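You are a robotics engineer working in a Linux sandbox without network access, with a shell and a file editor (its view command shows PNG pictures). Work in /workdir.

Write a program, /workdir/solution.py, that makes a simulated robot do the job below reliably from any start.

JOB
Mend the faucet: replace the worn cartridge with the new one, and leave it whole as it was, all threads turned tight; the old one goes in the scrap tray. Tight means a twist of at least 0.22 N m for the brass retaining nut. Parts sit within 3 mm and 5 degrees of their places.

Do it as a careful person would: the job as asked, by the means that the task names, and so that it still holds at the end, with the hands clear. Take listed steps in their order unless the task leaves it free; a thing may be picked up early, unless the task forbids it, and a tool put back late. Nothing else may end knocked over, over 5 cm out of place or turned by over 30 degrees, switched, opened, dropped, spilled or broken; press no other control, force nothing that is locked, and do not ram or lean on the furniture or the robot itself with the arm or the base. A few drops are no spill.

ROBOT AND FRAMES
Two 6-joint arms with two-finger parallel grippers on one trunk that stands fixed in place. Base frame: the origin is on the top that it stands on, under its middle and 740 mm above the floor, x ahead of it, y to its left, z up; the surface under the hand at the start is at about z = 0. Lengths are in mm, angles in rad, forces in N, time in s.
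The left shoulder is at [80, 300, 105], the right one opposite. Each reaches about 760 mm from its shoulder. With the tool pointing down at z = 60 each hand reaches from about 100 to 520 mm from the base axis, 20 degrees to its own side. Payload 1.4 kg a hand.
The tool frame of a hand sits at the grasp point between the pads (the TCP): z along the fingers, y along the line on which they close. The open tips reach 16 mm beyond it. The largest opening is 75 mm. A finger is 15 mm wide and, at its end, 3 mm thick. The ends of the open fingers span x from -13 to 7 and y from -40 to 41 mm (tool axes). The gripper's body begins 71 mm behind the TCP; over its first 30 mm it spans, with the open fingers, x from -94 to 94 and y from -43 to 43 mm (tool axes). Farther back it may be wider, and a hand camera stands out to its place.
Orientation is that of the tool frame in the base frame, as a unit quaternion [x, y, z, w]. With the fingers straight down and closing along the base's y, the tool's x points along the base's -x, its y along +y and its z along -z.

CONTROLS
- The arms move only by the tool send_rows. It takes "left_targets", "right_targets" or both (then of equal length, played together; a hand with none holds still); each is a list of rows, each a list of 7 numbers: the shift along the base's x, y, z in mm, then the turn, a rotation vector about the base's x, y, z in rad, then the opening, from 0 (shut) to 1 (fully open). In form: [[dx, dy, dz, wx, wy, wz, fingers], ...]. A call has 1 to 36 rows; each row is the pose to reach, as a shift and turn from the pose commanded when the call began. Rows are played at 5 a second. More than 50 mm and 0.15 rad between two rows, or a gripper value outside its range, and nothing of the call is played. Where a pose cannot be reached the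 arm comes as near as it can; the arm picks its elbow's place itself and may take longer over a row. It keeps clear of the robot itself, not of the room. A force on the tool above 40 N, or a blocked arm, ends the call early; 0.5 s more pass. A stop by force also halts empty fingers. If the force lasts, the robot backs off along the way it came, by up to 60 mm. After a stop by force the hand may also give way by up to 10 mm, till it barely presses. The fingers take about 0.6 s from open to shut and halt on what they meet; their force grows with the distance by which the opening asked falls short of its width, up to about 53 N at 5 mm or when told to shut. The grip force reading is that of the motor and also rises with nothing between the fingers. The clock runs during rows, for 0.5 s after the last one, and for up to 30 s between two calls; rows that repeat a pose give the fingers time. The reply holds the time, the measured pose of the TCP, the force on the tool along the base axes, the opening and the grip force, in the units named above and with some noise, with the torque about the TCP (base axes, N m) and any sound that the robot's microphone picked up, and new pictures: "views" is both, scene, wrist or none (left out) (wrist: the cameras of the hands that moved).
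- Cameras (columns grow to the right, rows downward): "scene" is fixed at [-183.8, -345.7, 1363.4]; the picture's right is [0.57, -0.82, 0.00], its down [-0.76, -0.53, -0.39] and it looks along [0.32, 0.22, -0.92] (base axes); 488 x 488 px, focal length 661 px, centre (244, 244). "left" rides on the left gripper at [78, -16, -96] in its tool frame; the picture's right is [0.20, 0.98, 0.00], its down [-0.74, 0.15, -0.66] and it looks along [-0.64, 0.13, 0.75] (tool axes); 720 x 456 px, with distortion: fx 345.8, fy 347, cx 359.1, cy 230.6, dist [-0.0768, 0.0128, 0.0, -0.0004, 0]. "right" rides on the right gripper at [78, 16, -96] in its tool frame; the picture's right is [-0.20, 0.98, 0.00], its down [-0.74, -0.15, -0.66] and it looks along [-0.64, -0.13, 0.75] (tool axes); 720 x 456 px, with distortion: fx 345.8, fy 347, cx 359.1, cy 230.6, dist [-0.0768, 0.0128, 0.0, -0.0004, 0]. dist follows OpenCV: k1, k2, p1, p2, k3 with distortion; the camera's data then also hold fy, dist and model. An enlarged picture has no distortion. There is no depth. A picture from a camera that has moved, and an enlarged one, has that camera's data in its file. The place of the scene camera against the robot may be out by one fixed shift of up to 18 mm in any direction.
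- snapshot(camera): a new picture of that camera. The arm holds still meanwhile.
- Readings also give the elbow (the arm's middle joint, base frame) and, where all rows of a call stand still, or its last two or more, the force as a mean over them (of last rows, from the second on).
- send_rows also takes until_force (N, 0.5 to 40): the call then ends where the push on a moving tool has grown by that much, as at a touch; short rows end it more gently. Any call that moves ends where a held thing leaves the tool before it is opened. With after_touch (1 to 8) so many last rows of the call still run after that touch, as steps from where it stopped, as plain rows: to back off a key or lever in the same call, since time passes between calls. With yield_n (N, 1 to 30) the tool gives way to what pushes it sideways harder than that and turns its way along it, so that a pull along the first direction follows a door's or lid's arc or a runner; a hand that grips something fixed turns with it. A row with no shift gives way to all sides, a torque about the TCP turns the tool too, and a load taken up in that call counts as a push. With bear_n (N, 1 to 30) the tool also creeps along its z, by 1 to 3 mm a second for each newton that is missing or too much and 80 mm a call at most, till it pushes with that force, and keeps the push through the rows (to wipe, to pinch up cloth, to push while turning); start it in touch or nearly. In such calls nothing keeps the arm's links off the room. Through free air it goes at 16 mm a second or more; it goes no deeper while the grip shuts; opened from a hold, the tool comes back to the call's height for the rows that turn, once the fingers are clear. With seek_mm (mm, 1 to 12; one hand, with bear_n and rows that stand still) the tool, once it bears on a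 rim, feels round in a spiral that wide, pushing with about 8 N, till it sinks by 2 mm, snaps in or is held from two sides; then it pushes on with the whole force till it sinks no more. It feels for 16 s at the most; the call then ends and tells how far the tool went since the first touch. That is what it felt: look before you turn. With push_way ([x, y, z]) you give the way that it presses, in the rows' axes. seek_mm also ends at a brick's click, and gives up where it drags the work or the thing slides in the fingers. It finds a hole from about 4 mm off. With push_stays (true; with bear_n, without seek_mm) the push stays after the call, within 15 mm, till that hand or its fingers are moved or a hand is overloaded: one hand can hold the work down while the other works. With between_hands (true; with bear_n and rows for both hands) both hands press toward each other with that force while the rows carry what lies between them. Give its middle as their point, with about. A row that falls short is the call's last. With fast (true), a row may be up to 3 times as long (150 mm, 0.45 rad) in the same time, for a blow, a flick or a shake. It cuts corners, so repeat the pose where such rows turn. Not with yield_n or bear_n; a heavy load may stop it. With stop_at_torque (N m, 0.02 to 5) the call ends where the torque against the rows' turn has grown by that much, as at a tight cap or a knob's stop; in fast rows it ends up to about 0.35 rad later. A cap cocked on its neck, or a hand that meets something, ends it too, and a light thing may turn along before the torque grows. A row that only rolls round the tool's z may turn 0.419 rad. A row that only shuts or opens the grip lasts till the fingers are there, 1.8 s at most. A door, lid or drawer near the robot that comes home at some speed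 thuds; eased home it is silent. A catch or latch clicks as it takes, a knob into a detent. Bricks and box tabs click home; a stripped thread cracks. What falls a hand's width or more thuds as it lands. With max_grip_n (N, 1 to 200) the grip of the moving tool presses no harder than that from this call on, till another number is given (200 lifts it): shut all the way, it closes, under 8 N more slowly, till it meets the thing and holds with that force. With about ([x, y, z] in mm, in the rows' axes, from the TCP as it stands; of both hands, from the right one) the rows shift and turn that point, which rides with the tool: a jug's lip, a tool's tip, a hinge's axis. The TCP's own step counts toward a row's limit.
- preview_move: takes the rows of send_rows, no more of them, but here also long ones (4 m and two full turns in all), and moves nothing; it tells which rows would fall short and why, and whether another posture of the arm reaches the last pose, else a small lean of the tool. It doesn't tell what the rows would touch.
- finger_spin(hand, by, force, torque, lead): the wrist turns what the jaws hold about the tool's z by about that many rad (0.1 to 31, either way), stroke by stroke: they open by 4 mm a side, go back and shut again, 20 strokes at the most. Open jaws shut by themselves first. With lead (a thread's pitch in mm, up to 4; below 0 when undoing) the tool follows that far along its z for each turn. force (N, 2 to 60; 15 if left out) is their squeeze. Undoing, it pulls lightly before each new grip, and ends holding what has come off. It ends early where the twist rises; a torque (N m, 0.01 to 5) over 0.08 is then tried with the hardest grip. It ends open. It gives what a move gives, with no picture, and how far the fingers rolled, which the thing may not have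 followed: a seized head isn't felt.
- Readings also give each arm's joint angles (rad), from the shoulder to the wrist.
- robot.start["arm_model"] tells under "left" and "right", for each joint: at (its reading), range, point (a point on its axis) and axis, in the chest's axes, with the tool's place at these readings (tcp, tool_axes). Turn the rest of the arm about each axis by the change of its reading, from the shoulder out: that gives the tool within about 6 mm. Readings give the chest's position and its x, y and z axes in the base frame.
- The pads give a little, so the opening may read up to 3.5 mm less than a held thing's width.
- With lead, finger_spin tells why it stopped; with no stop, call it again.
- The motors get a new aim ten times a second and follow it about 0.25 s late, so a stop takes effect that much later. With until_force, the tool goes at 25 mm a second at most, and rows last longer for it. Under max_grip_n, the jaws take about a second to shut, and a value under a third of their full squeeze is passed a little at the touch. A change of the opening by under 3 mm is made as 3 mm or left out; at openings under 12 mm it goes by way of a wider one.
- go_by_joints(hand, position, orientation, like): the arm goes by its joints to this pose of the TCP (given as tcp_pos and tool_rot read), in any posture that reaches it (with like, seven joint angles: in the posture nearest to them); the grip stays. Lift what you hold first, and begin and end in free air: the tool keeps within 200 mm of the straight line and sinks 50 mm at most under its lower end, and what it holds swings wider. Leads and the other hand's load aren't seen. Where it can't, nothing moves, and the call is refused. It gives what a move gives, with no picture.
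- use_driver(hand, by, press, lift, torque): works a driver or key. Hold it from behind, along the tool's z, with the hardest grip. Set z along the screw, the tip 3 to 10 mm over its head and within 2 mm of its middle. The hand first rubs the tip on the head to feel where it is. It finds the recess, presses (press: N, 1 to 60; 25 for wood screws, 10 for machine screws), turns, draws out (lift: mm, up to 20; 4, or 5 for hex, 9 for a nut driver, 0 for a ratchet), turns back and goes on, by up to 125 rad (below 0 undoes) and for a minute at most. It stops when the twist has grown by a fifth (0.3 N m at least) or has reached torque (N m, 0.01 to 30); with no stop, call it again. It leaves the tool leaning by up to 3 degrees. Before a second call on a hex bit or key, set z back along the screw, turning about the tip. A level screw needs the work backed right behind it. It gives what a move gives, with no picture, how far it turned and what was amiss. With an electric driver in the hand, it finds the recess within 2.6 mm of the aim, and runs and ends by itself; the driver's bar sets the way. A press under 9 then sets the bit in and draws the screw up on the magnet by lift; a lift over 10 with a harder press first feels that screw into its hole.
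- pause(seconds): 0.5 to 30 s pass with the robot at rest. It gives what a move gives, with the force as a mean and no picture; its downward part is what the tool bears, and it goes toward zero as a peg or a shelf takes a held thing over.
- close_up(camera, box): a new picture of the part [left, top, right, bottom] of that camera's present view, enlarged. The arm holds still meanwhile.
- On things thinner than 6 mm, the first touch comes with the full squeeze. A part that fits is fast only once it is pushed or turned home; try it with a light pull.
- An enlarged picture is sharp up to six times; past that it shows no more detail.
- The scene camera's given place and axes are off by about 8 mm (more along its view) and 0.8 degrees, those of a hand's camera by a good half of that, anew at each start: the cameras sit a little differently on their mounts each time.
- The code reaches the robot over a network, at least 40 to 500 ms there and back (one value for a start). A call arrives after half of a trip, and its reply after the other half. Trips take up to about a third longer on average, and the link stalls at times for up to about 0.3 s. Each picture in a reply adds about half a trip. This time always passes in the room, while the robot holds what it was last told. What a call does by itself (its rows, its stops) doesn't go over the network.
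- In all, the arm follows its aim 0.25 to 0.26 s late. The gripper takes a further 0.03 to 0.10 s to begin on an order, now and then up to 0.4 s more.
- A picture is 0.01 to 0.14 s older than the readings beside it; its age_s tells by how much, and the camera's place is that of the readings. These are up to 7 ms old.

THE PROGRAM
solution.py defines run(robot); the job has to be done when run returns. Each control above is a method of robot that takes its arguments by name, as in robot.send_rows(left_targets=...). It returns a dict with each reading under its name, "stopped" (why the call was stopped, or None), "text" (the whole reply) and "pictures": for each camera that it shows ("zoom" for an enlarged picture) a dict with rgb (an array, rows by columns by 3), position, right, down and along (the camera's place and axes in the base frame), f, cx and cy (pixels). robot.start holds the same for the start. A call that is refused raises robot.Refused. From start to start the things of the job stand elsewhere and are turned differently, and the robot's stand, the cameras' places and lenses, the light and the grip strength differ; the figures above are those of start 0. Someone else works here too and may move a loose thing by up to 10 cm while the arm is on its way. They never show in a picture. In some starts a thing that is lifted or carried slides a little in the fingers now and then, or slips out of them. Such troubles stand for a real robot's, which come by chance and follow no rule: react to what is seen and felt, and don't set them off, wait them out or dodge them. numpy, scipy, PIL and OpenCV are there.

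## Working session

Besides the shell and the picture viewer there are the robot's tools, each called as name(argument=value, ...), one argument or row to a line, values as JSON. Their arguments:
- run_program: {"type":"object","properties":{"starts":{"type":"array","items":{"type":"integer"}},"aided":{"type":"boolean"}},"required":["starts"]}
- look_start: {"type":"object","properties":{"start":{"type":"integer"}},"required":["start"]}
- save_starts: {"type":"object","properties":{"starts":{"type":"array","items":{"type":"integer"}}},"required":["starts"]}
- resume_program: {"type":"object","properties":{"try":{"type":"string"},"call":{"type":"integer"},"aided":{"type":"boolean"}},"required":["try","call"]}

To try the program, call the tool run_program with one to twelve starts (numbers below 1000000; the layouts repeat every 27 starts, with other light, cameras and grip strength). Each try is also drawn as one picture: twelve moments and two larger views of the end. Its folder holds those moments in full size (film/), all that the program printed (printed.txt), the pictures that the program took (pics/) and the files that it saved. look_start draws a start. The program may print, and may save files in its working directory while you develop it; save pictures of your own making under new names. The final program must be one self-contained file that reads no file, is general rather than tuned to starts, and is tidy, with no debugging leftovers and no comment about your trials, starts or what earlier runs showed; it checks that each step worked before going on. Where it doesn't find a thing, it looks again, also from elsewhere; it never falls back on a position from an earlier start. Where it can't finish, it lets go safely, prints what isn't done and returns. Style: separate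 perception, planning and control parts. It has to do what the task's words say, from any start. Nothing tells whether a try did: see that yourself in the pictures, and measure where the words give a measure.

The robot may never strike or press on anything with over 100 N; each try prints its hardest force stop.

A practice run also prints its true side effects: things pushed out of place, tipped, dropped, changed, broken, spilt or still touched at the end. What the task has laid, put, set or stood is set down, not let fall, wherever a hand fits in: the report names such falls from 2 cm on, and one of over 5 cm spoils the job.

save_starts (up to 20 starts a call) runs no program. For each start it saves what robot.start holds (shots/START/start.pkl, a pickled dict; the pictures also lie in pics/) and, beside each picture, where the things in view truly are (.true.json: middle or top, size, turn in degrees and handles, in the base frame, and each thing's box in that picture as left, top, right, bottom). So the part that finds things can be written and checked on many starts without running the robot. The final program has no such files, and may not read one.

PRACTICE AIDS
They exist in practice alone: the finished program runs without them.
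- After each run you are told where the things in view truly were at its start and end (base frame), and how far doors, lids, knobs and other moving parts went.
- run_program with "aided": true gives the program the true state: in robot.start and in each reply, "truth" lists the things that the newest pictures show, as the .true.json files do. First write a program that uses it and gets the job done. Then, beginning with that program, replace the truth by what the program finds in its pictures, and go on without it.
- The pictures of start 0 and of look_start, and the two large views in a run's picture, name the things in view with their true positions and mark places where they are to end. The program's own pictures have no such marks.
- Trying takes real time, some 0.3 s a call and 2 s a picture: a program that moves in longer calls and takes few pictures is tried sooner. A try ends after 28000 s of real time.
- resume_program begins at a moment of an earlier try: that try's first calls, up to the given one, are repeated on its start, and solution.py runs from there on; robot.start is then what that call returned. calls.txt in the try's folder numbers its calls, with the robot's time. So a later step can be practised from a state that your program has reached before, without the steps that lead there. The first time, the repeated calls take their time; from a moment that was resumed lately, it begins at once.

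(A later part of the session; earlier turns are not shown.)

```bash
cd /workdir; ls; ls src dev; wc -l src/*; cat dev/build.sh; cat src/a_geo.py src/b_core.py
```

```text
__pycache__
dev
m0.png
m1.png
m2.png
mont.py
pics
runs
shots
solution.py
src
start0
v.png
dev:
all.py
build.sh
ctl.py
dims.json
e1.py
e10.py
e11.py
e12.py
e13.py
e14.py
e15.py
e16.py
e2.py
e3.py
e4.py
e5.py
e6.py
e7.py
e8.py
e9.py
kin.py
lib.py
mk.sh
mock0.py
model.py
t1.py
t10.py
t11.py
t12.py
t13.py
t14.py
t15.py
t16.py
t17.py
t18.py
t2.py
t3.py
t4.py
t5.py
t6.py
t7.py
t8.py
t9.py
vis.py
x1.py

src:
a_geo.py
b_core.py
c_models.py
d_find.py
e_chain.py
f_plan.py
g_arm.py
  101 src/a_geo.py
  289 src/b_core.py
   57 src/c_models.py
  184 src/d_find.py
   80 src/e_chain.py
   28 src/f_plan.py
   53 src/g_arm.py
  792 total
#!/bin/bash
cd /workdir; cat src/[a-h]_*.py "$@" > solution.py; python3 -m py_compile solution.py && wc -l solution.py
"""Mend a faucet: swap its worn cartridge for the new one and put it together again.

The file has five parts: geometry, perception, planning, control and the job.
Poses are 4 x 4 matrices; lengths are in mm and angles in rad.
"""
import cv2
import numpy as np
from scipy.spatial import ConvexHull
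from scipy.spatial.transform import Rotation

# ============================================================================
# Geometry
# ============================================================================

X, Y, Z = np.eye(3)
DEG = np.pi / 180


def unit(v):
    v = np.asarray(v, float)
    return v / np.maximum(np.linalg.norm(v, axis=-1, keepdims=True), 1e-12)


def wrap(angle, period=2 * np.pi):
    return (angle + period / 2) % period - period / 2


def heading(angle):
    return np.array([np.cos(angle), np.sin(angle), 0.0])


def bearing(v):
    return np.arctan2(v[1], v[0])


def shift(v):
    pose = np.eye(4)
    pose[:3, 3] = v
    return pose


def frame(origin, axes):
    pose = shift(origin)
    pose[:3, :3] = Rotation.from_matrix(np.transpose(axes)).as_matrix()
    return pose


def turn(vector, about=(0, 0, 0)):
    """The turn by a rotation vector about a point."""
    pose = np.eye(4)
    pose[:3, :3] = cv2.Rodrigues(np.asarray(vector, float))[0]
    pose[:3, 3] = about - pose[:3, :3] @ np.asarray(about, float)
    return pose


def turn_between(a, b):
    """The rotation vector of the shortest turn from direction a to direction b."""
    axis = np.cross(unit(a), unit(b))
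    return unit(axis) * np.arctan2(np.linalg.norm(axis), unit(a) @ unit(b))


def rotation_vector(pose):
    return Rotation.from_matrix(pose[:3, :3]).as_rotvec()


def inverse(pose):
    return np.linalg.inv(pose)


def carry(pose, points):
    return np.asarray(points, float) @ pose[:3, :3].T + pose[:3, 3]


def place(pose):
    return pose[:3, 3]


def yaw_of(pose):
    return np.arctan2(pose[1, 0] - pose[0, 1], pose[0, 0] + pose[1, 1])


def tilt_of(pose):
    return np.arccos(np.clip(pose[2, 2], -1, 1))


def difference(a, b):
    """Shift and rotation vector, in base axes, that lead from pose b to pose a."""
    return np.r_[place(a) - place(b), rotation_vector(a @ inverse(b))]


def moved(pose, step):
    """The pose after a shift and a turn about its own origin, both in base axes."""
    return shift(step[:3]) @ turn(step[3:], place(pose)) @ pose


def blend(a, b, share):
    return moved(a, difference(b, a) * share)


class Trouble(Exception):
    """A step did not work out."""


# ============================================================================
# Perception: cameras, solid models and fitting them to the edges in pictures
# ============================================================================

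class View:
    """A picture with its camera, whose pose may be corrected."""

    def __init__(self, picture):
        self.rgb = np.asarray(picture["rgb"], np.uint8)
        self.given = self.pose = frame(picture["position"], [picture[k] for k in ("right", "down", "along")])
        self.focal = np.array([picture["f"], picture.get("fy", picture["f"])], float)
        self.centre = np.array([picture["cx"], picture["cy"]], float)
        self.dist = np.array(picture.get("dist", np.zeros(5)), float)
        self.size = np.array(self.rgb.shape[1::-1])
        self.log = np.log(cv2.GaussianBlur(self.rgb.astype(np.float32), (0, 0), 0.8) + 25)
        self.fields = {}

    @property
    def eye(self):
        return place(self.pose)

    def project(self, points):
        local = (np.asarray(points, float) - self.eye) @ self.pose[:3, :3]
        x, y = np.moveaxis(local[..., :2] / np.maximum(local[..., 2:], 1e-3), -1, 0)
        k1, k2, p1, p2, k3 = self.dist
        r = np.minimum(x * x + y * y, 3.0)
        gain = 1 + r * (k1 + r * (k2 + r * k3))
        bent = [x * gain + 2 * p1 * x * y + p2 * (r + 2 * x * x),
                y * gain + 2 * p2 * x * y + p1 * (r + 2 * y * y)]
        return np.stack(bent, -1) * self.focal + self.centre

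    def ray(self, pixel):
        matrix = np.diag([*self.focal, 1.0])
        matrix[:2, 2] = self.centre
        flat = cv2.undistortPoints(np.array([[pixel]], float), matrix, self.dist)[0, 0]
        return self.pose[:3, :3] @ [*flat, 1.0]

    def at_height(self, pixel, z):
        ray = self.ray(pixel)
        return self.eye + ray * (z - self.eye[2]) / min(ray[2], -1e-3)

    def pixels_per_mm(self, point):
        return self.focal[0] / max((point - self.eye) @ self.pose[:3, 2], 20.0)

    def shows(self, pixels, border=2):
        return np.all((pixels > border) & (pixels < self.size - 1 - border), axis=-1)

    def outline(self, points, tangents):
        """Pixels and unit normals of edge points."""
        pixels = self.project(points)
        along = unit(self.project(points + 0.1 * tangents) - pixels)
        return pixels, np.c_[-along[:, 1], along[:, 0]]

    def edge_field(self, blur):
        """Edge directions as doubled angles, near unit length on any clear edge."""
        if blur not in self.fields:
            gx, gy = (cv2.Sobel(self.log, -1, *d, scale=1 / 8) for d in ((1, 0), (0, 1)))
            field = np.dstack([(gx * gx - gy * gy).sum(2), (2 * gx * gy).sum(2)])
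            field /= (gx * gx + gy * gy).sum(2)[..., None] + 0.05 ** 2
            self.fields[blur] = cv2.GaussianBlur(field, (0, 0), blur)
        return self.fields[blur]

    def edges_across(self, pixels, normals, reach):
        """Offsets and clearness (0 to 1) of the edges on a line across each point."""
        steps = np.arange(-reach - 2, reach + 3, dtype=float)
        line = pixels[:, None] + steps[:, None] * normals[:, None]
        side = 1.5 * np.c_[normals[:, 1], -normals[:, 0]][:, None]
        strips = [sample(self.log, line + k * side) for k in (-1, 0, 1)]
        mean = sum(strips) / 3
        slope = np.linalg.norm(mean[:, 2:] - mean[:, :-2], axis=2) / 2
        slant = np.linalg.norm(strips[2] - strips[0], axis=2)[:, 2:-2] / 3
        before, here, after = slope[:, :-2], slope[:, 1:-1], slope[:, 2:]
        peak = (here > before) & (here >= after)
        offsets = steps[2:-2] + peak * 0.5 * (after - before) / np.maximum(2 * here - before - after, 1e-9)
        return offsets, peak * here ** 2 / (here ** 2 + 6 * slant ** 2 + 0.035 ** 2)


def sample(image, pixels):
    return cv2.remap(image, pixels.astype(np.float32), None, cv2.INTER_LINEAR,
                     borderMode=cv2.BORDER_REPLICATE)


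def segment_points(a, b, spacing):
    a, b = np.asarray(a, float), np.asarray(b, float)
    count = max(1, int(np.linalg.norm(b - a) / spacing))
    points = a + (np.arange(count)[:, None] + 0.5) / count * (b - a)
    return np.c_[points, np.tile(unit(b - a), (count, 1))]


class Block:
    """A convex solid with the straight edges that are worth looking for."""

    def __init__(self, corners, lines=(), spacing=2.0):
        self.corners = np.asarray(corners, float)
        self.middle = self.corners.mean(0)
        self.planes = np.unique(ConvexHull(self.corners).equations.round(6), axis=0)
        self.marks = np.vstack([np.zeros((0, 6))] + [segment_points(a, b, spacing) for a, b in lines])

    @classmethod
    def between(cls, bottom, top, spacing=2.0):
        """The solid between two polygons, with all its edges."""
        bottom, top = np.asarray(bottom, float), np.asarray(top, float)
        lines = [*zip(bottom, np.roll(bottom, 1, 0)), *zip(top, np.roll(top, 1, 0)), *zip(bottom, top)]
        return cls(np.vstack([bottom, top]), lines, spacing)

    @classmethod
    def prism(cls, polygon, low, high, spacing=2.0):
        return cls.between([(x, y, low) for x, y in polygon], [(x, y, high) for x, y in polygon], spacing)

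    def edges(self, eye):
        return self.marks

    def crossing(self, points, eye):
        """Where the lines from the points to the eye enter and leave, as shares."""
        start = points @ self.planes[:, :3].T + self.planes[:, 3] + 0.3
        rate = (eye - points) @ self.planes[:, :3].T
        share = -start / np.where(rate == 0, 1e-9, rate)
        return np.where(rate < 0, share, 0).max(1).clip(0), np.where(rate >= 0, share, 1).min(1).clip(None, 1)

    def hides(self, points, eye):
        enter, leave = self.crossing(points, eye)
        return enter < leave

    def distance(self, points):
        return (points @ self.planes[:, :3].T + self.planes[:, 3]).max(-1)


class Lathe:
    """A solid of revolution. Its profile of (r, z) runs counterclockwise; a corner
    given as (r, z, True) shows as a ring."""

    CELL = 0.2

    def __init__(self, profile, pose=np.eye(4), spacing=2.0):
        self.pose, self.back = pose, inverse(pose)
        corners = np.array([corner[:2] for corner in profile], float)
        self.low = np.array([0, corners[:, 1].min()]) - 1
        self.radius, self.top = corners.max(0)
        cells = (corners - self.low) / self.CELL
        section = np.zeros((cells.max(0)[::-1] + 6).astype(int), np.uint8)
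        cv2.fillPoly(section, [cells.round().astype(np.int32)], 1)
        section[:, :5] = section[:, 5:6]
        self.section = cv2.erode(section, np.ones((4, 4), np.uint8)) > 0
        self.box = Block.prism(rectangle(2 * self.radius + 1, 2 * self.radius + 1), self.low[1], self.top + 1)
        self.middle = carry(pose, self.box.middle)
        self.rings = np.vstack([np.zeros((0, 6))] + [ring(*c[:2], spacing) for c in profile if len(c) > 2])
        walls = [segment_points([*a, 0], [*b, 0], spacing) for a, b in zip(corners, corners[1:]) if b[1] > a[1]]
        self.walls = np.vstack([np.zeros((0, 6))] + walls)

    def edges(self, eye):
        eye = carry(self.back, eye)
        r, z, _, dr, dz, _ = self.walls.T
        cosine = (dz * r + dr * (eye[2] - z)) / (dz * np.hypot(*eye[:2]) + 1e-9)
        marks = [self.rings]
        for sign in (1, -1):
            angle = bearing(eye) + sign * np.arccos(cosine.clip(-1, 1))
            c, s = np.cos(angle), np.sin(angle)
            points = np.c_[r * c, r * s, z]
            tangents = unit(np.cross(np.c_[dz * c, dz * s, -dr], eye - points))
            marks.append(np.c_[points, tangents][np.abs(cosine) < 1])
        return carry_marks(self.pose, np.vstack(marks))

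    def hides(self, points, eye):
        points, eye = carry(self.back, points), carry(self.back, eye)
        enter, leave = self.box.crossing(points, eye)
        hidden = enter < leave
        shares = np.linspace(enter[hidden], leave[hidden], 40).T[..., None]
        path = points[hidden, None] + shares * (eye - points[hidden, None])
        column = ((np.hypot(path[..., 0], path[..., 1]) - self.low[0]) / self.CELL + 1).astype(int)
        row = ((path[..., 2] - self.low[1]) / self.CELL + 1).astype(int)
        rows, columns = self.section.shape
        hidden[hidden] = self.section[row.clip(0, rows - 1), column.clip(0, columns - 1)].any(1)
        return hidden

    def distance(self, points):
        x, y, z = carry(self.back, points).T
        return np.max([np.hypot(x, y) - self.radius, self.low[1] - z, z - self.top], 0)


def rectangle(width, length, chamfer=0.0, middle=(0, 0)):
    x, y = width / 2, length / 2
    corners = [(x, y - chamfer), (x - chamfer, y), (chamfer - x, y), (-x, y - chamfer)]
    corners = np.array(corners if chamfer else corners[::2])
    return np.vstack([corners, -corners]) + middle


def ring(radius, z, spacing):
    angle = np.linspace(0, 2 * np.pi, max(8, int(2 * np.pi * radius / spacing)), endpoint=False)
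    c, s = np.cos(angle), np.sin(angle)
    return np.c_[radius * c, radius * s, z + 0 * c, -s, c, 0 * c]


def carry_marks(pose, marks):
    return np.c_[carry(pose, marks[:, :3]), marks[:, 3:] @ pose[:3, :3].T]


def hidden_by(bodies, points, eye):
    """Which points the bodies, given as (solids, pose), hide from the eye."""
    hidden = np.zeros(len(points), bool)
    for solids, pose in bodies:
        back = inverse(pose)
        local, local_eye = carry(back, points), carry(back, eye)
        for solid in solids:
            hidden[~hidden] = solid.hides(local[~hidden], local_eye)
    return hidden


def visible_marks(solids, pose, eye, others=()):
    """Edge points and tangents of the solids, in their own frame, that the eye sees."""
    marks = np.vstack([solid.edges(carry(inverse(pose), eye)) for solid in solids])
    return marks[~hidden_by([(solids, pose), *others], carry(pose, marks[:, :3]), eye)]


def best_shift(view, marks, reach, depth):
    """Slide the edge points by up to `reach` in x and y and `depth` along the line of sight.
    Returns how well they best meet the picture's edges, and that shift."""
    marks = marks[view.shows(view.project(marks[:, :3]))]
    if len(marks) < 20:
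        return -1.0, np.zeros(3)
    marks = marks[::len(marks) // 250 + 1]
    points, middle = marks[:, :3], marks[:, :3].mean(0)
    pixels, normals = view.outline(points, marks[:, 3:])
    scale = view.pixels_per_mm(middle)
    stride = max(2, round(reach * scale / 14))
    across, along = (np.arange(-round(far / step), round(far / step) + 1) * step
                     for far, step in ((reach, stride / scale), (depth, max(4.0, 3 * stride / scale))))
    shifts = np.stack(np.meshgrid(across, across, along), -1).reshape(-1, 3) @ [X, Y, unit(middle - view.eye)]
    slopes = np.stack([view.project(points + axis) - pixels for axis in (X, Y, Z)]).astype(np.float32)
    field = sample(view.edge_field(0.6 * stride), pixels + np.tensordot(shifts.astype(np.float32), slopes, 1))
    nx, ny = normals.T
    scores = (field[..., 0] @ (nx * nx - ny * ny) + field[..., 1] @ (2 * nx * ny)) / max(len(points), 60)
    return scores.max(), shifts[scores.argmax()]


def refine(solids, pose, views, expected, spread, others=(), widths=(3.0, 2.0, 1.4, 1.0, 0.7)):
    """Fit the pose to the edges in the views, which share one eye.

    The pose is held near `expected` by `spread`: three lengths and three angles along
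    the axes of `expected`. Returns the pose and the share of the outline that was found.
    """
    axes = np.kron(np.eye(2), expected[:3, :3])
    stiffness = axes @ np.diag(1 / np.square(spread)) @ axes.T
    pivot = shift(Z * np.mean([solid.middle[2] for solid in solids]))
    found = np.zeros(0)
    for width in widths:
        local = visible_marks(solids, pose, views[0].eye, others)
        for _ in range(3):
            marks = carry_marks(pose, local)
            normal, pull = stiffness.copy(), stiffness @ difference(expected @ pivot, pose @ pivot)
            found = np.zeros(0)
            for view in views:
                jacobian, offset, weight, blur = edge_pull(view, marks, place(pose @ pivot), width)
                normal += (jacobian.T * weight) @ jacobian / (3 * blur) ** 2
                pull += (jacobian.T * weight) @ offset / (3 * blur) ** 2
                found = np.r_[found, weight]
            pose = moved(pose @ pivot, np.linalg.solve(normal, pull)) @ inverse(pivot)
    return pose, found.sum() / max(len(found), 60)


def edge_pull(view, marks, origin, width):
    """For each edge point in the view: how a move of the body shifts it across its edge,
    how far off the picture's edge lies, and how surely there is one."""
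    blur = width * np.sqrt(view.focal[0] / 346)
    pixels, normals = view.outline(marks[:, :3], marks[:, 3:])
    keep = view.shows(pixels, 4)
    points, pixels, normals = marks[keep, :3], pixels[keep], normals[keep]
    if not keep.any():
        return np.zeros((0, 6)), np.zeros(0), np.zeros(0), blur
    offsets, clearness = view.edges_across(pixels, normals, int(3 * blur + 1))
    likelihood = clearness * np.exp(-0.5 * (offsets / blur) ** 2)
    total = likelihood.sum(1)
    slopes = np.stack([((view.project(points + 0.1 * axis) - pixels) * normals).sum(1) / 0.1
                       for axis in (X, Y, Z)], 1)
    offset = (likelihood * offsets).sum(1) / (total + 1e-9)
    return np.c_[slopes, np.cross(points - origin, slopes)], offset, 1.25 * total / (total + 0.25), blur


def locate(solids, guesses, views, reach, depth, spread, others=(), tries=3):
    """Search round each guessed pose and refine the likeliest: (pose, share of outline found)."""
    ranked = []
    for guess in guesses:
        marks = carry_marks(guess, visible_marks(solids, guess, views[0].eye, others))
        score, step = best_shift(views[0], marks, reach, depth)
        ranked.append((score, shift(step) @ guess))
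    ranked.sort(key=lambda entry: -entry[0])
    fits = [refine(solids, pose, views, pose, spread, others) for _, pose in ranked[:tries]]
    return max(fits, key=lambda fit: fit[1], default=(np.eye(4), 0.0))
```

```bash
cd /workdir; cat src/c_models.py src/d_find.py
```

```text
# The faucet and its parts, each in the frame of the whole faucet: the origin is on the
# table under the body, the spout points along -x and the lever along -y.

def rod(a, b, radius, spacing=3.0):
    axis = np.subtract(b, a)
    length = np.linalg.norm(axis)
    return Lathe([(0, 0), (radius, 0), (radius, length), (0, length)],
                 shift(a) @ turn(turn_between(Z, axis)), spacing)


def spot(x, y, z, radius):
    return Lathe([(0, -0.4), (radius, -0.4), (radius, 0, True), (0, 0)], shift([x, y, z]), 1.0)


def arc(centre, radii, first, last, count=10):
    angles = np.linspace(first, last, count) * DEG
    return [tuple(np.add(centre, np.multiply(radii, (np.cos(a), np.sin(a))))) for a in angles]


SLAB = Block.prism(rectangle(240, 180, middle=(-70, 40)), 0.5, 30, spacing=4.0)
BODY = Lathe([(0, 30), (31.15, 30), (31.15, 35, True), (24.4, 40.1, True), (24.4, 115.5, True), (21.4, 115, True),
              (21.35, 120.9, True), (19.3, 121.5, True), (19.5, 111), (17.5, 110), (17.5, 81), (0, 81)])
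SPOUT = rod((-22, 0, 53.8), (-160, 0, 115.1), 10.6)
NOZZLE = Block([(x, y, z) for x in (-190, -160) for y in (-11, 11) for z in (85, 127)])
FAUCET = [SLAB, BODY, SPOUT]

STEM = Block.prism(rectangle(9.4, 9.9), 134.1, 155.4, spacing=1.5)
RED_DOT, WHITE_DOT = np.array([-14.5, 0, 112.7]), np.array([14.5, 0, 112.7])
CARTRIDGE = [Lathe([(0, 81), (16, 81), (17, 85.8, True), (17, 112.7, True), (12, 112.7, True), (12, 132.8, True),
                    (10.9, 134.1, True), (0, 134.1)], spacing=1.5), STEM]

HEXAGON = [18.4 * heading(a)[:2] for a in np.arange(30, 360, 60) * DEG]
NUT = [Lathe([(12.5, 111), (18.2, 111), (19, 112.2, True), (19, 121.2, True), (12.5, 121.2)], spacing=1.5),
       Block.prism(HEXAGON, 121.2, 133.3, spacing=1.5), spot(0, 0, 133.4, 12.35)]

DOME = [Lathe([(22, 115), (25, 115, True), *arc((13.8, 129.5), (11.2, 13.15), 0, 90, 30), (8.4, 142.65, True),
               (10, 140), (22, 131)], spacing=1.5)]

ARM_SECTION = [(8.1, 162.7), (5, 165.95), (-5, 165.95), (-8.1, 162.7), (-5, 157.5), (5, 157.5)]
LEVER_ARM = Block.between(*([(x, y, z) for x, z in ARM_SECTION] for y in (-14, -85)), spacing=3.0)
LEVER = [Lathe([(0, 144), (18, 145.8, True), (18, 162.75, True), (14.9, 167, True), (0, 167)], spacing=1.5),
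         LEVER_ARM, spot(-5, 0, 167, 2.9), spot(5, 0, 167, 2.9)]


def fingers(opening):
    """Both fingers in the tool frame."""
    corners = np.array([(6.5, 0, 15), (6.3, 3.4, 15.1), (6.8, 7.8, -11.6), (7.1, 22.9, -48.4), (-6.7, 0.3, 14.9),
                        (-56, 2.9, -41.5), (9.8, 3.8, -62), (-6.7, 3.4, 14.9), (-66, 24, -62), (8, 25, -62),
                        (-66, 4, -62), (-28, 7.8, -11.6), (8, 1.5, -11.6), (-29, 1.5, -11.6)])
    solids = []
    for side in (1, -1):
        c = (corners + Y * opening / 2) * (1, side, 1)
        solids.append(Block(c[[0, 1, 2, 4, 7, 11, 12, 13]], [c[[1, 2]], c[[0, 4]], c[[0, 6]]], spacing=1.5))
        solids.append(Block(c[[2, 3, 5, 6, 8, 9, 10, 11, 12, 13]], [c[[2, 3]], c[[4, 5]]], spacing=1.5))
    return solids


# ----------------------------------------------------------------------------
# Finding things with the hand cameras
# ----------------------------------------------------------------------------

CELL = 4.0
GRID = np.stack(np.meshgrid(np.arange(-60, 560, CELL), np.arange(-660, 660, CELL), 0.0), -1)[:, :, 0]


class HandCamera:
    """Where a camera sits on its hand: as given, and as its view of the fingers shows."""

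    def __init__(self, chain, picture, tool):
        self.chain = chain
        self.given = self.mount = inverse(tool) @ View(picture).given
        self.table_colour = np.zeros(2)

    def calibrate(self, sights):
        views = [sight.pictures[0] for sight in sights]
        for view in views:
            view.pose = self.given
        pose, share = locate(fingers(sights[0].opening), [np.eye(4)], views, 16, 16, [6] * 3 + [0.007] * 3)
        if share < 0.5:
            raise Trouble("a hand's camera does not show its fingers")
        self.mount = inverse(pose) @ self.given
        near = (GRID[..., 0] > 120) & (GRID[..., 0] < 400) & (np.abs(GRID[..., 1] - self.chain.base[1]) < 180)
        self.table_colour = np.array([np.nanmedian([sight.from_above(chroma(sight.pictures[0])[..., k], 0)[near]
                                                    for sight in sights]) for k in (0, 1)])


class Sight:
    """What a hand's camera sees from one posture: a wide picture, and perhaps a close one."""

    def __init__(self, camera, picture, opening):
        self.camera, self.opening, self.pictures = camera, opening, [View(picture)]
        self.joints = camera.chain.fold(self.pictures[0].given @ inverse(camera.given))

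    @property
    def tool(self):
        return self.camera.chain.pose_at(self.joints)

    @property
    def views(self):
        """The pictures, placed by all that is known of the arm by now."""
        fix = self.tool @ self.camera.mount @ inverse(self.pictures[0].given)
        for view in self.pictures:
            view.pose = fix @ view.given
        return self.pictures

    @property
    def hand(self):
        return fingers(self.opening), self.tool

    def open_pixels(self):
        """Mask of the wide picture without the gripper."""
        view, (solids, tool) = self.views[0], self.hand
        mask = np.ones(view.rgb.shape[:2], np.uint8)
        for solid in solids:
            outline = cv2.convexHull(view.project(carry(tool, solid.corners)).astype(np.int32))
            cv2.fillConvexPoly(mask, outline, 0)
        mask[int(0.75 * len(mask)):] = 0
        return cv2.erode(mask, np.ones((21, 21), np.uint8))

    def from_above(self, image, height):
        """An image of the wide picture's size, laid on the grid at this height; NaN where unseen."""
        view = self.views[0]
        pixels = view.project(GRID + Z * height)
        steep = unit(view.eye - GRID)[..., 2] > 0.5
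        seen = view.shows(pixels) & steep & (sample(self.open_pixels(), pixels) > 0)
        return np.where(seen, sample(image.astype(np.float32), pixels), np.nan)

    def shows(self, point):
        view = self.views[0]
        return view.shows(view.project(point))

    def tint(self):
        """Redness and blueness of the wide picture, against the table's colour."""
        return chroma(self.pictures[0]) - self.camera.table_colour

    def locate(self, solids, guesses, reach, depth, spread, others=(), tries=3):
        return locate(solids, guesses, self.views, reach, depth, spread, [self.hand, *others], tries)


def chroma(view):
    return view.log[..., ::2] - view.log[..., 1:2]


def mean_of(maps, unseen):
    seen = np.isfinite(maps).sum(0)
    return np.where(seen > 0, np.nansum(maps, 0) / np.maximum(seen, 1), unseen)


def turns_of(pose, angles):
    return [turn(Z * angle, place(pose)) @ pose for angle in angles]


def grid_pose(row, column, yaw):
    return shift(GRID[row, column]) @ turn(Z * yaw)


def match_rectangle(evidence, width, length):
    """Middle and yaw of the rectangle that best fits a grid of evidence from -1 to 1."""
    offsets = np.stack(np.meshgrid(*[np.arange(-180, 181, CELL)] * 2, 0.0), -1)[:, :, 0]
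    best = (-np.inf, None)
    for yaw in np.arange(0, 180, 5) * DEG:
        beyond = (np.abs(carry(turn(-Z * yaw), offsets)[..., :2]) - (width / 2, length / 2)).max(-1)
        kernel = np.select([beyond < 0, beyond < 20], [1.0, -1.0])
        score = cv2.filter2D(evidence, -1, kernel, borderType=cv2.BORDER_CONSTANT)
        if score.max() > best[0]:
            best = score.max(), grid_pose(*np.unravel_index(score.argmax(), score.shape), yaw)
    return best[1]


def dark_and_grey(sight):
    view = sight.pictures[0]
    light = view.log[..., 0]
    bright = np.percentile(light[sight.open_pixels() > 0], 90)
    return (light < bright - 0.45) & (sight.tint() @ (-1, 1) > 0.17)


def find_faucet(sights, solids):
    """The faucet, found by its dark slab: (pose, share of outline found, sight)."""
    slabs = [2 * sight.from_above(dark_and_grey(sight), 30) - 1 for sight in sights]
    middle = match_rectangle(mean_of(slabs, -0.3), 240, 180)
    ends = [pose @ shift(-SLAB.middle * (1, 1, 0)) for pose in turns_of(middle, (0, np.pi))]
    fits = [(None, 0.0, None)]
    for sight in sights:
        for end in ends:
            if sight.shows(carry(end, Z * 100)):
                guesses = turns_of(end, np.arange(-8, 9, 4) * DEG)
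                fits.append((*sight.locate(solids, guesses, 48, 24, ROUGH, tries=4), sight))
    return max(fits, key=lambda fit: fit[1])


def find_tray(sights):
    """The pose of the red tray, or None."""
    red = mean_of([2 * sight.from_above(sight.tint()[..., 0] > 0.35, 20) - 1 for sight in sights], 0.0)
    tray = match_rectangle(red, 110, 150)
    inside = np.all(np.abs(carry(inverse(tray), GRID)[..., :2]) < (50, 70), -1)
    return tray if red[inside].mean() > 0.45 else None


def blue_spots(sight):
    """Places on the table of blue patches that are about as large as a cartridge."""
    view = sight.views[0]
    blue = (sight.tint() @ (-1, 1) > 0.75) & (sight.open_pixels() > 0)
    _, _, stats, middles = cv2.connectedComponentsWithStats(blue.astype(np.uint8))
    spots = [(view.at_height(middle, 22), stat[4]) for stat, middle in zip(stats[1:], middles[1:]) if stat[4] > 60]
    return [spot for spot, area in spots if 350 < area / view.pixels_per_mm(spot) ** 2 < 3500 and on_table(spot)]


def on_table(point):
    return np.all((GRID[0, 0, :2] < point[:2]) & (point[:2] < GRID[-1, -1, :2]))


def find_cartridge(sights):
    """The blue cartridge, standing or lying: (pose, share of outline found, sight)."""
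    rests = [shift(Z * 5), *turns_of(shift(-Z * 5) @ turn(Y * np.pi / 2), np.arange(0, 360, 15) * DEG)]
    fits = [(None, 0.0, None)]
    for sight in sights:
        for spot in blue_spots(sight):
            guesses = [shift(spot) @ rest @ shift(-Z * 105) for rest in rests]
            for group in (guesses[:1], guesses[1:]):
                fits.append((*sight.locate(CARTRIDGE, group, 12, 0, [8, 8, 8, 0.15, 0.15, 0.4]), sight))
    return max(fits, key=lambda fit: fit[1])


def busy_pixels(sight):
    """Long sharp edges, and colours other than the table's."""
    view = sight.pictures[0]
    smooth = cv2.GaussianBlur(view.log.mean(2), (0, 0), 0.7)
    slopes = [(1500 * cv2.Sobel(smooth, -1, *d, scale=1 / 8)).astype(np.int16) for d in ((1, 0), (0, 1))]
    _, labels, stats, _ = cv2.connectedComponentsWithStats(cv2.Canny(*slopes, 28, 60, L2gradient=True))
    edges = (labels > 0) & (stats[:, 2:4].max(1) > 18)[labels]
    return cv2.dilate((edges | (np.linalg.norm(sight.tint(), axis=2) > 0.22)).astype(np.uint8), np.ones((15, 15)))


def clutter(sights):
    """The grid cells that are not bare table, or that none of the sights shows."""
    return mean_of([sight.from_above(busy_pixels(sight), 5) for sight in sights], 1.0) > 0.55


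ROUGH = [12, 12, 12, 0.06, 0.06, 0.08]
```

```bash
cd /workdir; cat src/e_chain.py src/f_plan.py src/g_arm.py; cat dev/x1.py; cat dev/lib.py; cat dev/mock0.py
```

```text
# ============================================================================
# Planning: kinematics, calibration, grips, routes and parking places
# ============================================================================

class Chain:
    """An arm with a turning base, three pitch joints and a wrist that tilts and rolls.

    `offsets` are what the joints' true angles differ from their readings. The methods
    take and give readings, and poses of where the tool truly is.
    """

    def __init__(self, model, chest):
        used = [i for i, axis in enumerate(model["axis"]) if any(axis)]
        self.zero, self.limits, points, axes = (np.array(model[k])[used] for k in ("at", "range", "point", "axis"))
        self.points, self.axes = carry(chest, points), unit(axes) @ chest[:3, :3].T
        self.tool = chest @ frame(model["tcp"], model["tool_axes"])
        self.offsets = np.zeros(6)
        hanging = np.array([0, *self.zero[1:3], np.pi - self.zero[1:3].sum(), np.pi / 2, 0])
        self.zero, (self.points, self.axes, self.tool) = hanging, self.unfold(hanging)
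        self.base = self.points[0] * (1, 1, 0)
        self.wrist = np.array([*self.points[5, :2], self.points[4, 2]])

    def unfold(self, angles):
        """Points and axes of the joints, and the tool's pose, at these true angles."""
        motion, points, axes = np.eye(4), [], []
        for point, axis, angle in zip(self.points, self.axes, angles - self.zero):
            points.append(carry(motion, point))
            axes.append(motion[:3, :3] @ axis)
            motion = motion @ turn(axis * angle, point)
        return np.array(points), np.array(axes), motion @ self.tool

    def fold(self, pose):
        """The true angles that put the tool at this pose; NaN where it is too far."""
        motion = pose @ inverse(self.tool)
        out = carry(motion, self.wrist) - self.points[0]
        r = turn(-Z * bearing(out)) @ motion
        pitch, tilt, roll = np.arctan2(r[0, 2], r[2, 2]), -np.arcsin(r[1, 2]), np.arctan2(r[1, 0], r[1, 1])
        first, upper, fore, last = (complex(x, -z) for x, _, z in np.diff([*self.points[:4], self.wrist], axis=0))
        span = complex(np.hypot(*out[:2]), -out[2]) - first - last * np.exp(1j * pitch)
        cosine = (abs(span) ** 2 - abs(upper) ** 2 - abs(fore) ** 2) / (2 * abs(upper * fore))
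        if abs(cosine) > 1:
            return np.full(6, np.nan)
        elbow = np.arccos(cosine) - np.angle(fore / upper)
        shoulder = np.angle(span / (upper + fore * np.exp(1j * elbow)))
        turns = [bearing(out), shoulder, elbow, wrap(pitch - shoulder - elbow), tilt, roll]
        return self.zero + turns * np.sign(self.axes.sum(1))

    def pose_at(self, joints):
        return self.unfold(joints + self.offsets)[2]

    def joints_for(self, pose):
        return self.fold(pose) - self.offsets

    def jacobian(self, joints, point):
        points, axes, _ = self.unfold(joints + self.offsets)
        return np.vstack([np.cross(axes, point - points).T, axes.T])

    def margin(self, pose):
        """How far the joints stay from their limits at this pose."""
        joints = self.joints_for(pose)
        return np.nan_to_num(min(*(joints - self.limits[:, 0]), *(self.limits[:, 1] - joints)), nan=-1)

    def outward(self, point):
        return bearing(point - self.base)

    def within_reach(self, pose, margin=0.03):
        """The pose, leaning outward about its TCP by as little as brings it within reach."""
        axis = -heading(self.outward(place(pose)) + np.pi / 2)
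        for lean in np.arange(0, 1.2, 0.01):
            leaning = turn(axis * lean, place(pose)) @ pose
            if self.margin(leaning) >= margin:
                return leaning
        raise Trouble("a pose is out of reach")


def hand_pose(position, facing, lean=0.0):
    """The hand with its camera looking toward `facing` and its tips leaning that way by `lean`."""
    return shift(position) @ turn(Z * facing) @ turn(Y * (np.pi - lean))


class Calibration:
    """A Kalman filter for the joint offsets of the arms and the pose of the faucet."""

    TOP = shift(Z * 130)
    NOISE = np.diag(np.square([1.5] * 3 + [0.008] * 3))

    def __init__(self, chains, faucet):
        self.chains = chains
        self.faucet = shift(place(faucet) * (1, 1, 0)) @ turn(Z * yaw_of(faucet))
        self.covariance = np.diag(np.square([0.025] * 6 * len(chains) + [40, 40, 0.1]))

    def update(self, sight, seen):
        """Take in the faucet's pose as a sight shows it. Returns what that makes of poses in the sight."""
        chain, before = sight.camera.chain, sight.tool
        first = 6 * self.chains.index(chain)
        slope = np.zeros((6, len(self.covariance)))
        slope[:, first:first + 6] = -chain.jacobian(sight.joints, place(seen @ self.TOP))
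        slope[[0, 1, 5], [-3, -2, -1]] = 1
        self.covariance[-3:, -3:] += np.diag(np.square([0.3, 0.3, 0.002]))
        gain = self.covariance @ slope.T @ inverse(slope @ self.covariance @ slope.T + self.NOISE)
        step = gain @ difference(seen @ self.TOP, self.faucet @ self.TOP)
        self.covariance -= gain @ slope @ self.covariance
        for each, change in zip(self.chains, step[:-3].reshape(-1, 6)):
            each.offsets += change
        self.faucet = moved(self.faucet, [*step[-3:-1], 0, 0, 0, step[-1]])
        return sight.tool @ inverse(before)


# ============================================================================
# Control
# ============================================================================

class Arm:
    """One arm with its gripper and its camera."""

    FRICTION = np.array([4, 9, 9, 6, 7, 6]) * 1e-3        # rad by which a moving joint trails its aim
    STIFFNESS = np.array([80, 80, 90, 10, 10, 8]) * 1e3   # N mm per rad

    def __init__(self, robot, side):
        self.robot, self.side = robot, side
        start = robot.start
        self.chain = Chain(start["arm_model"][side], frame(start["chest position"], start["chest axes"]))
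        self.read(start)
        self.aim, self.sag, self.fingers = self.joints, np.zeros(6), 1.0

    def read(self, reply):
        axes = Rotation.from_quat(reply[f"{self.side}_tool_rot"]).as_matrix().T
        self.joints = self.chain.fold(frame(reply[f"{self.side}_tcp_pos"], axes))
        self.opening = reply[f"{self.side}_opening"]
        self.torque = np.array(reply[f"{self.side}_torque"])
        self.reply = reply
        return reply

    @property
    def pose(self):
        return self.chain.pose_at(self.joints)

    def rows_to(self, first, last, stride, swing):
        """Aims from one to the other that lie no farther apart than a row may."""
        for count in range(1, 200):
            aims = np.linspace(first, last, count + 1)
            poses = [self.chain.unfold(aim)[2] for aim in aims]
            steps = np.array([difference(b, a) for a, b in zip(poses, poses[1:])]).reshape(-1, 2, 3)
            if np.all(np.linalg.norm(steps, axis=2) <= (stride, swing)):
                return list(aims[1:])
        raise Trouble("a move is out of reach")

    def play(self, aims, stride=46, swing=0.14, **options):
        """Send joint aims as rows. Returns why the robot stopped early, or None."""
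        aims = np.clip(aims, self.chain.limits[:, 0] + 0.004, self.chain.limits[:, 1] - 0.004)
        aims = [aim for a, b in zip([self.aim, *aims], aims) for aim in self.rows_to(a, b, stride, swing)]
        for first in range(0, len(aims), 36):
            batch, origin = aims[first:first + 36], self.chain.unfold(self.aim)[2]
            rows = [[*difference(self.chain.unfold(aim)[2], origin).tolist(), self.fingers] for aim in batch]
            reply = self.read(self.robot.send_rows(**{f"{self.side}_targets": rows}, views="none", **options))
            self.aim = self.joints if reply["stopped"] else batch[-1]
            if reply["stopped"]:
                return reply["stopped"]
        return None
import pickle
LOG=[]
def run(robot):
    arms={h:Arm(robot,h) for h in('right','left')}
    def rec(A,tag,**k): LOG.append(dict(tag=tag,side=A.side,aim=A.aim.copy(),q=A.joints.copy(),r={a:b for a,b in A.reply.items() if a!='pictures'},**k))
    for h,A in arms.items():
        c=A.chain;sg=1 if h=='left' else -1
        A.play([c.joints_for(c.within_reach(hand_pose(c.base+[270,0,170],0)))]);rec(A,'back')
        for az in(-60,-30,0,30,60):
            a=-sg*az*DEG;T=c.within_reach(hand_pose(c.base+240*heading(a)+225*Z,a+sg*90*DEG,-25*DEG),.05)
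            w=[c.joints_for(T)]
            if az==-60: w.insert(0,c.joints_for(c.within_reach(hand_pose(c.base+[240,0,225],0))))
            A.play(w);S=robot.snapshot(camera=h);rec(A,"survey",snap={a:b for a,b in S.items() if a!="pictures"})
        A.play([c.joints_for(c.within_reach(hand_pose(c.base+240*heading(sg*.5)+215*Z,sg*.5)))]);rec(A,'rest')
    robot.snapshot(camera='scene')
    rng=np.random.default_rng(int(abs(robot.start['right_tcp_pos'][2])*1000))
    A=arms['right'];c=A.chain;B=A.FRICTION
    T0=c.within_reach(hand_pose(c.base+270*heading(.3)+205*Z,.3+rng.uniform(-1,1)),.12)
    A.play([c.joints_for(T0)]);rec(A,'go')
    for k in range(12):
        T=moved(T0,rng.normal(size=6)*[1.5,1.5,1.5,.008,.008,.008]);q=c.joints_for(T);mode=k%4
        e=q-A.joints;s=np.tanh(e/1.5e-3)
        if mode==0: w=[q+B*s]
        if mode==1: w=[q+B*s]*2+[q]
        if mode==2: w=[q+B*a*s*(-1)**i for i,a in enumerate([1.7,1.45,1.25,1.05,.85,.65,.45]) for _ in(0,1)]+[q];w=[q+B*a*np.where(e>0,1,-1)*(-1)**i for i,a in enumerate([1.7,1.45,1.25,1.05,.85,.65,.45]) for _ in(0,1)]+[q]
        if mode==3: w=[q+B*a*np.where(e>0,1,-1)*(-1)**i for i,a in enumerate(np.linspace(2.6,.6,10))]+[q]
        A.play(w);rec(A,'settle',mode=mode,target=q,e=e)
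        A.read(robot.pause(seconds=1));rec(A,'pause',mode=mode,target=q,e=e)
    T=c.unfold(A.joints)[2];q=A.joints.copy()
    A.read(robot.go_by_joints(hand='right',position=(place(T)+[10,10,-5]).tolist(),orientation=Rotation.from_matrix(T[:3,:3]).as_quat().tolist(),like=A.reply['right_joint angles']))
    rec(A,'gbj',target=c.fold(shift([10,10,-5])@T),e=c.fold(shift([10,10,-5])@T)-q)
    pickle.dump(LOG,open('log.pkl','wb'))
import glob,json,pickle,time,os
for _f in sorted(glob.glob('/workdir/src/[a-h]_*.py')): exec(compile(open(_f).read(),_f,'exec'))
from PIL import Image
np.set_printoptions(precision=2,suppress=True,linewidth=200)
def picture(path):
    d=json.load(open(path.replace('.png','.json')));d['rgb']=np.array(Image.open(path).convert('RGB'));return d
def load(path,fix=np.eye(4)):
    v=View(picture(path));v.pose=fix@v.given;return v
def save(im,path='/workdir/v.png'): cv2.imwrite(path,im[...,::-1])
def overlay(view,bodies,others=(),k=1,gamma=.7,crop=None):
    im=cv2.resize((255*(view.rgb/255.)**gamma).astype(np.uint8),None,fx=k,fy=k,interpolation=cv2.INTER_CUBIC)
    cols=[(0,255,0),(255,0,255),(0,255,255),(255,255,0)]
    for i,(s,p) in enumerate(bodies):
        m=carry_marks(p,visible_marks(s,p,view.eye,[b for j,b in enumerate(bodies) if j!=i]+list(others)))
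        for u in view.project(m[:,:3]):
            if view.shows(u): cv2.circle(im,tuple((((u+.5)*k-.5)*16).round().astype(int)),12,cols[i%4],-1,cv2.LINE_AA,4)
    return im
def tile(ims,cols,scale=1):
    h=max(i.shape[0] for i in ims);w=max(i.shape[1] for i in ims)
    ims=[cv2.copyMakeBorder(i,0,h-i.shape[0],0,w-i.shape[1],0) for i in ims];ims+=[ims[0]*0]*(-len(ims)%cols)
    im=np.vstack([np.hstack(ims[i:i+cols]) for i in range(0,len(ims),cols)])
    return im if scale==1 else cv2.resize(im,None,fx=scale,fy=scale,interpolation=cv2.INTER_AREA)
def start(s): return pickle.load(open(f'/workdir/shots/{s}/start.pkl','rb'))
def tool_of(r,h):
    T=shift(r[h+'_tcp_pos']);T[:3,:3]=Rotation.from_quat(r[h+'_tool_rot']).as_matrix();return T
def truth_of(s):
    T={}
    for c in('scene','left','right'):
        for t in json.load(open(f'/workdir/shots/{s%27}/pics/000_{c}.true.json'))['things']: T.setdefault(t['name'],t)
    f=T['old kitchen faucet'];a=np.radians(f['yaw']);T['F']=shift(np.array(f['centre'])*[1,1,0])@turn(Z*a)@shift([72.5,-40,0])
    return T
exec(open('/workdir/solution.py').read())
import pickle
class R:
    start=pickle.load(open('/workdir/shots/0/start.pkl','rb'))
    def __getattr__(s,n): return lambda **k: dict(s.start)
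import os;os.chdir('/tmp');run(R());print('ok')
```

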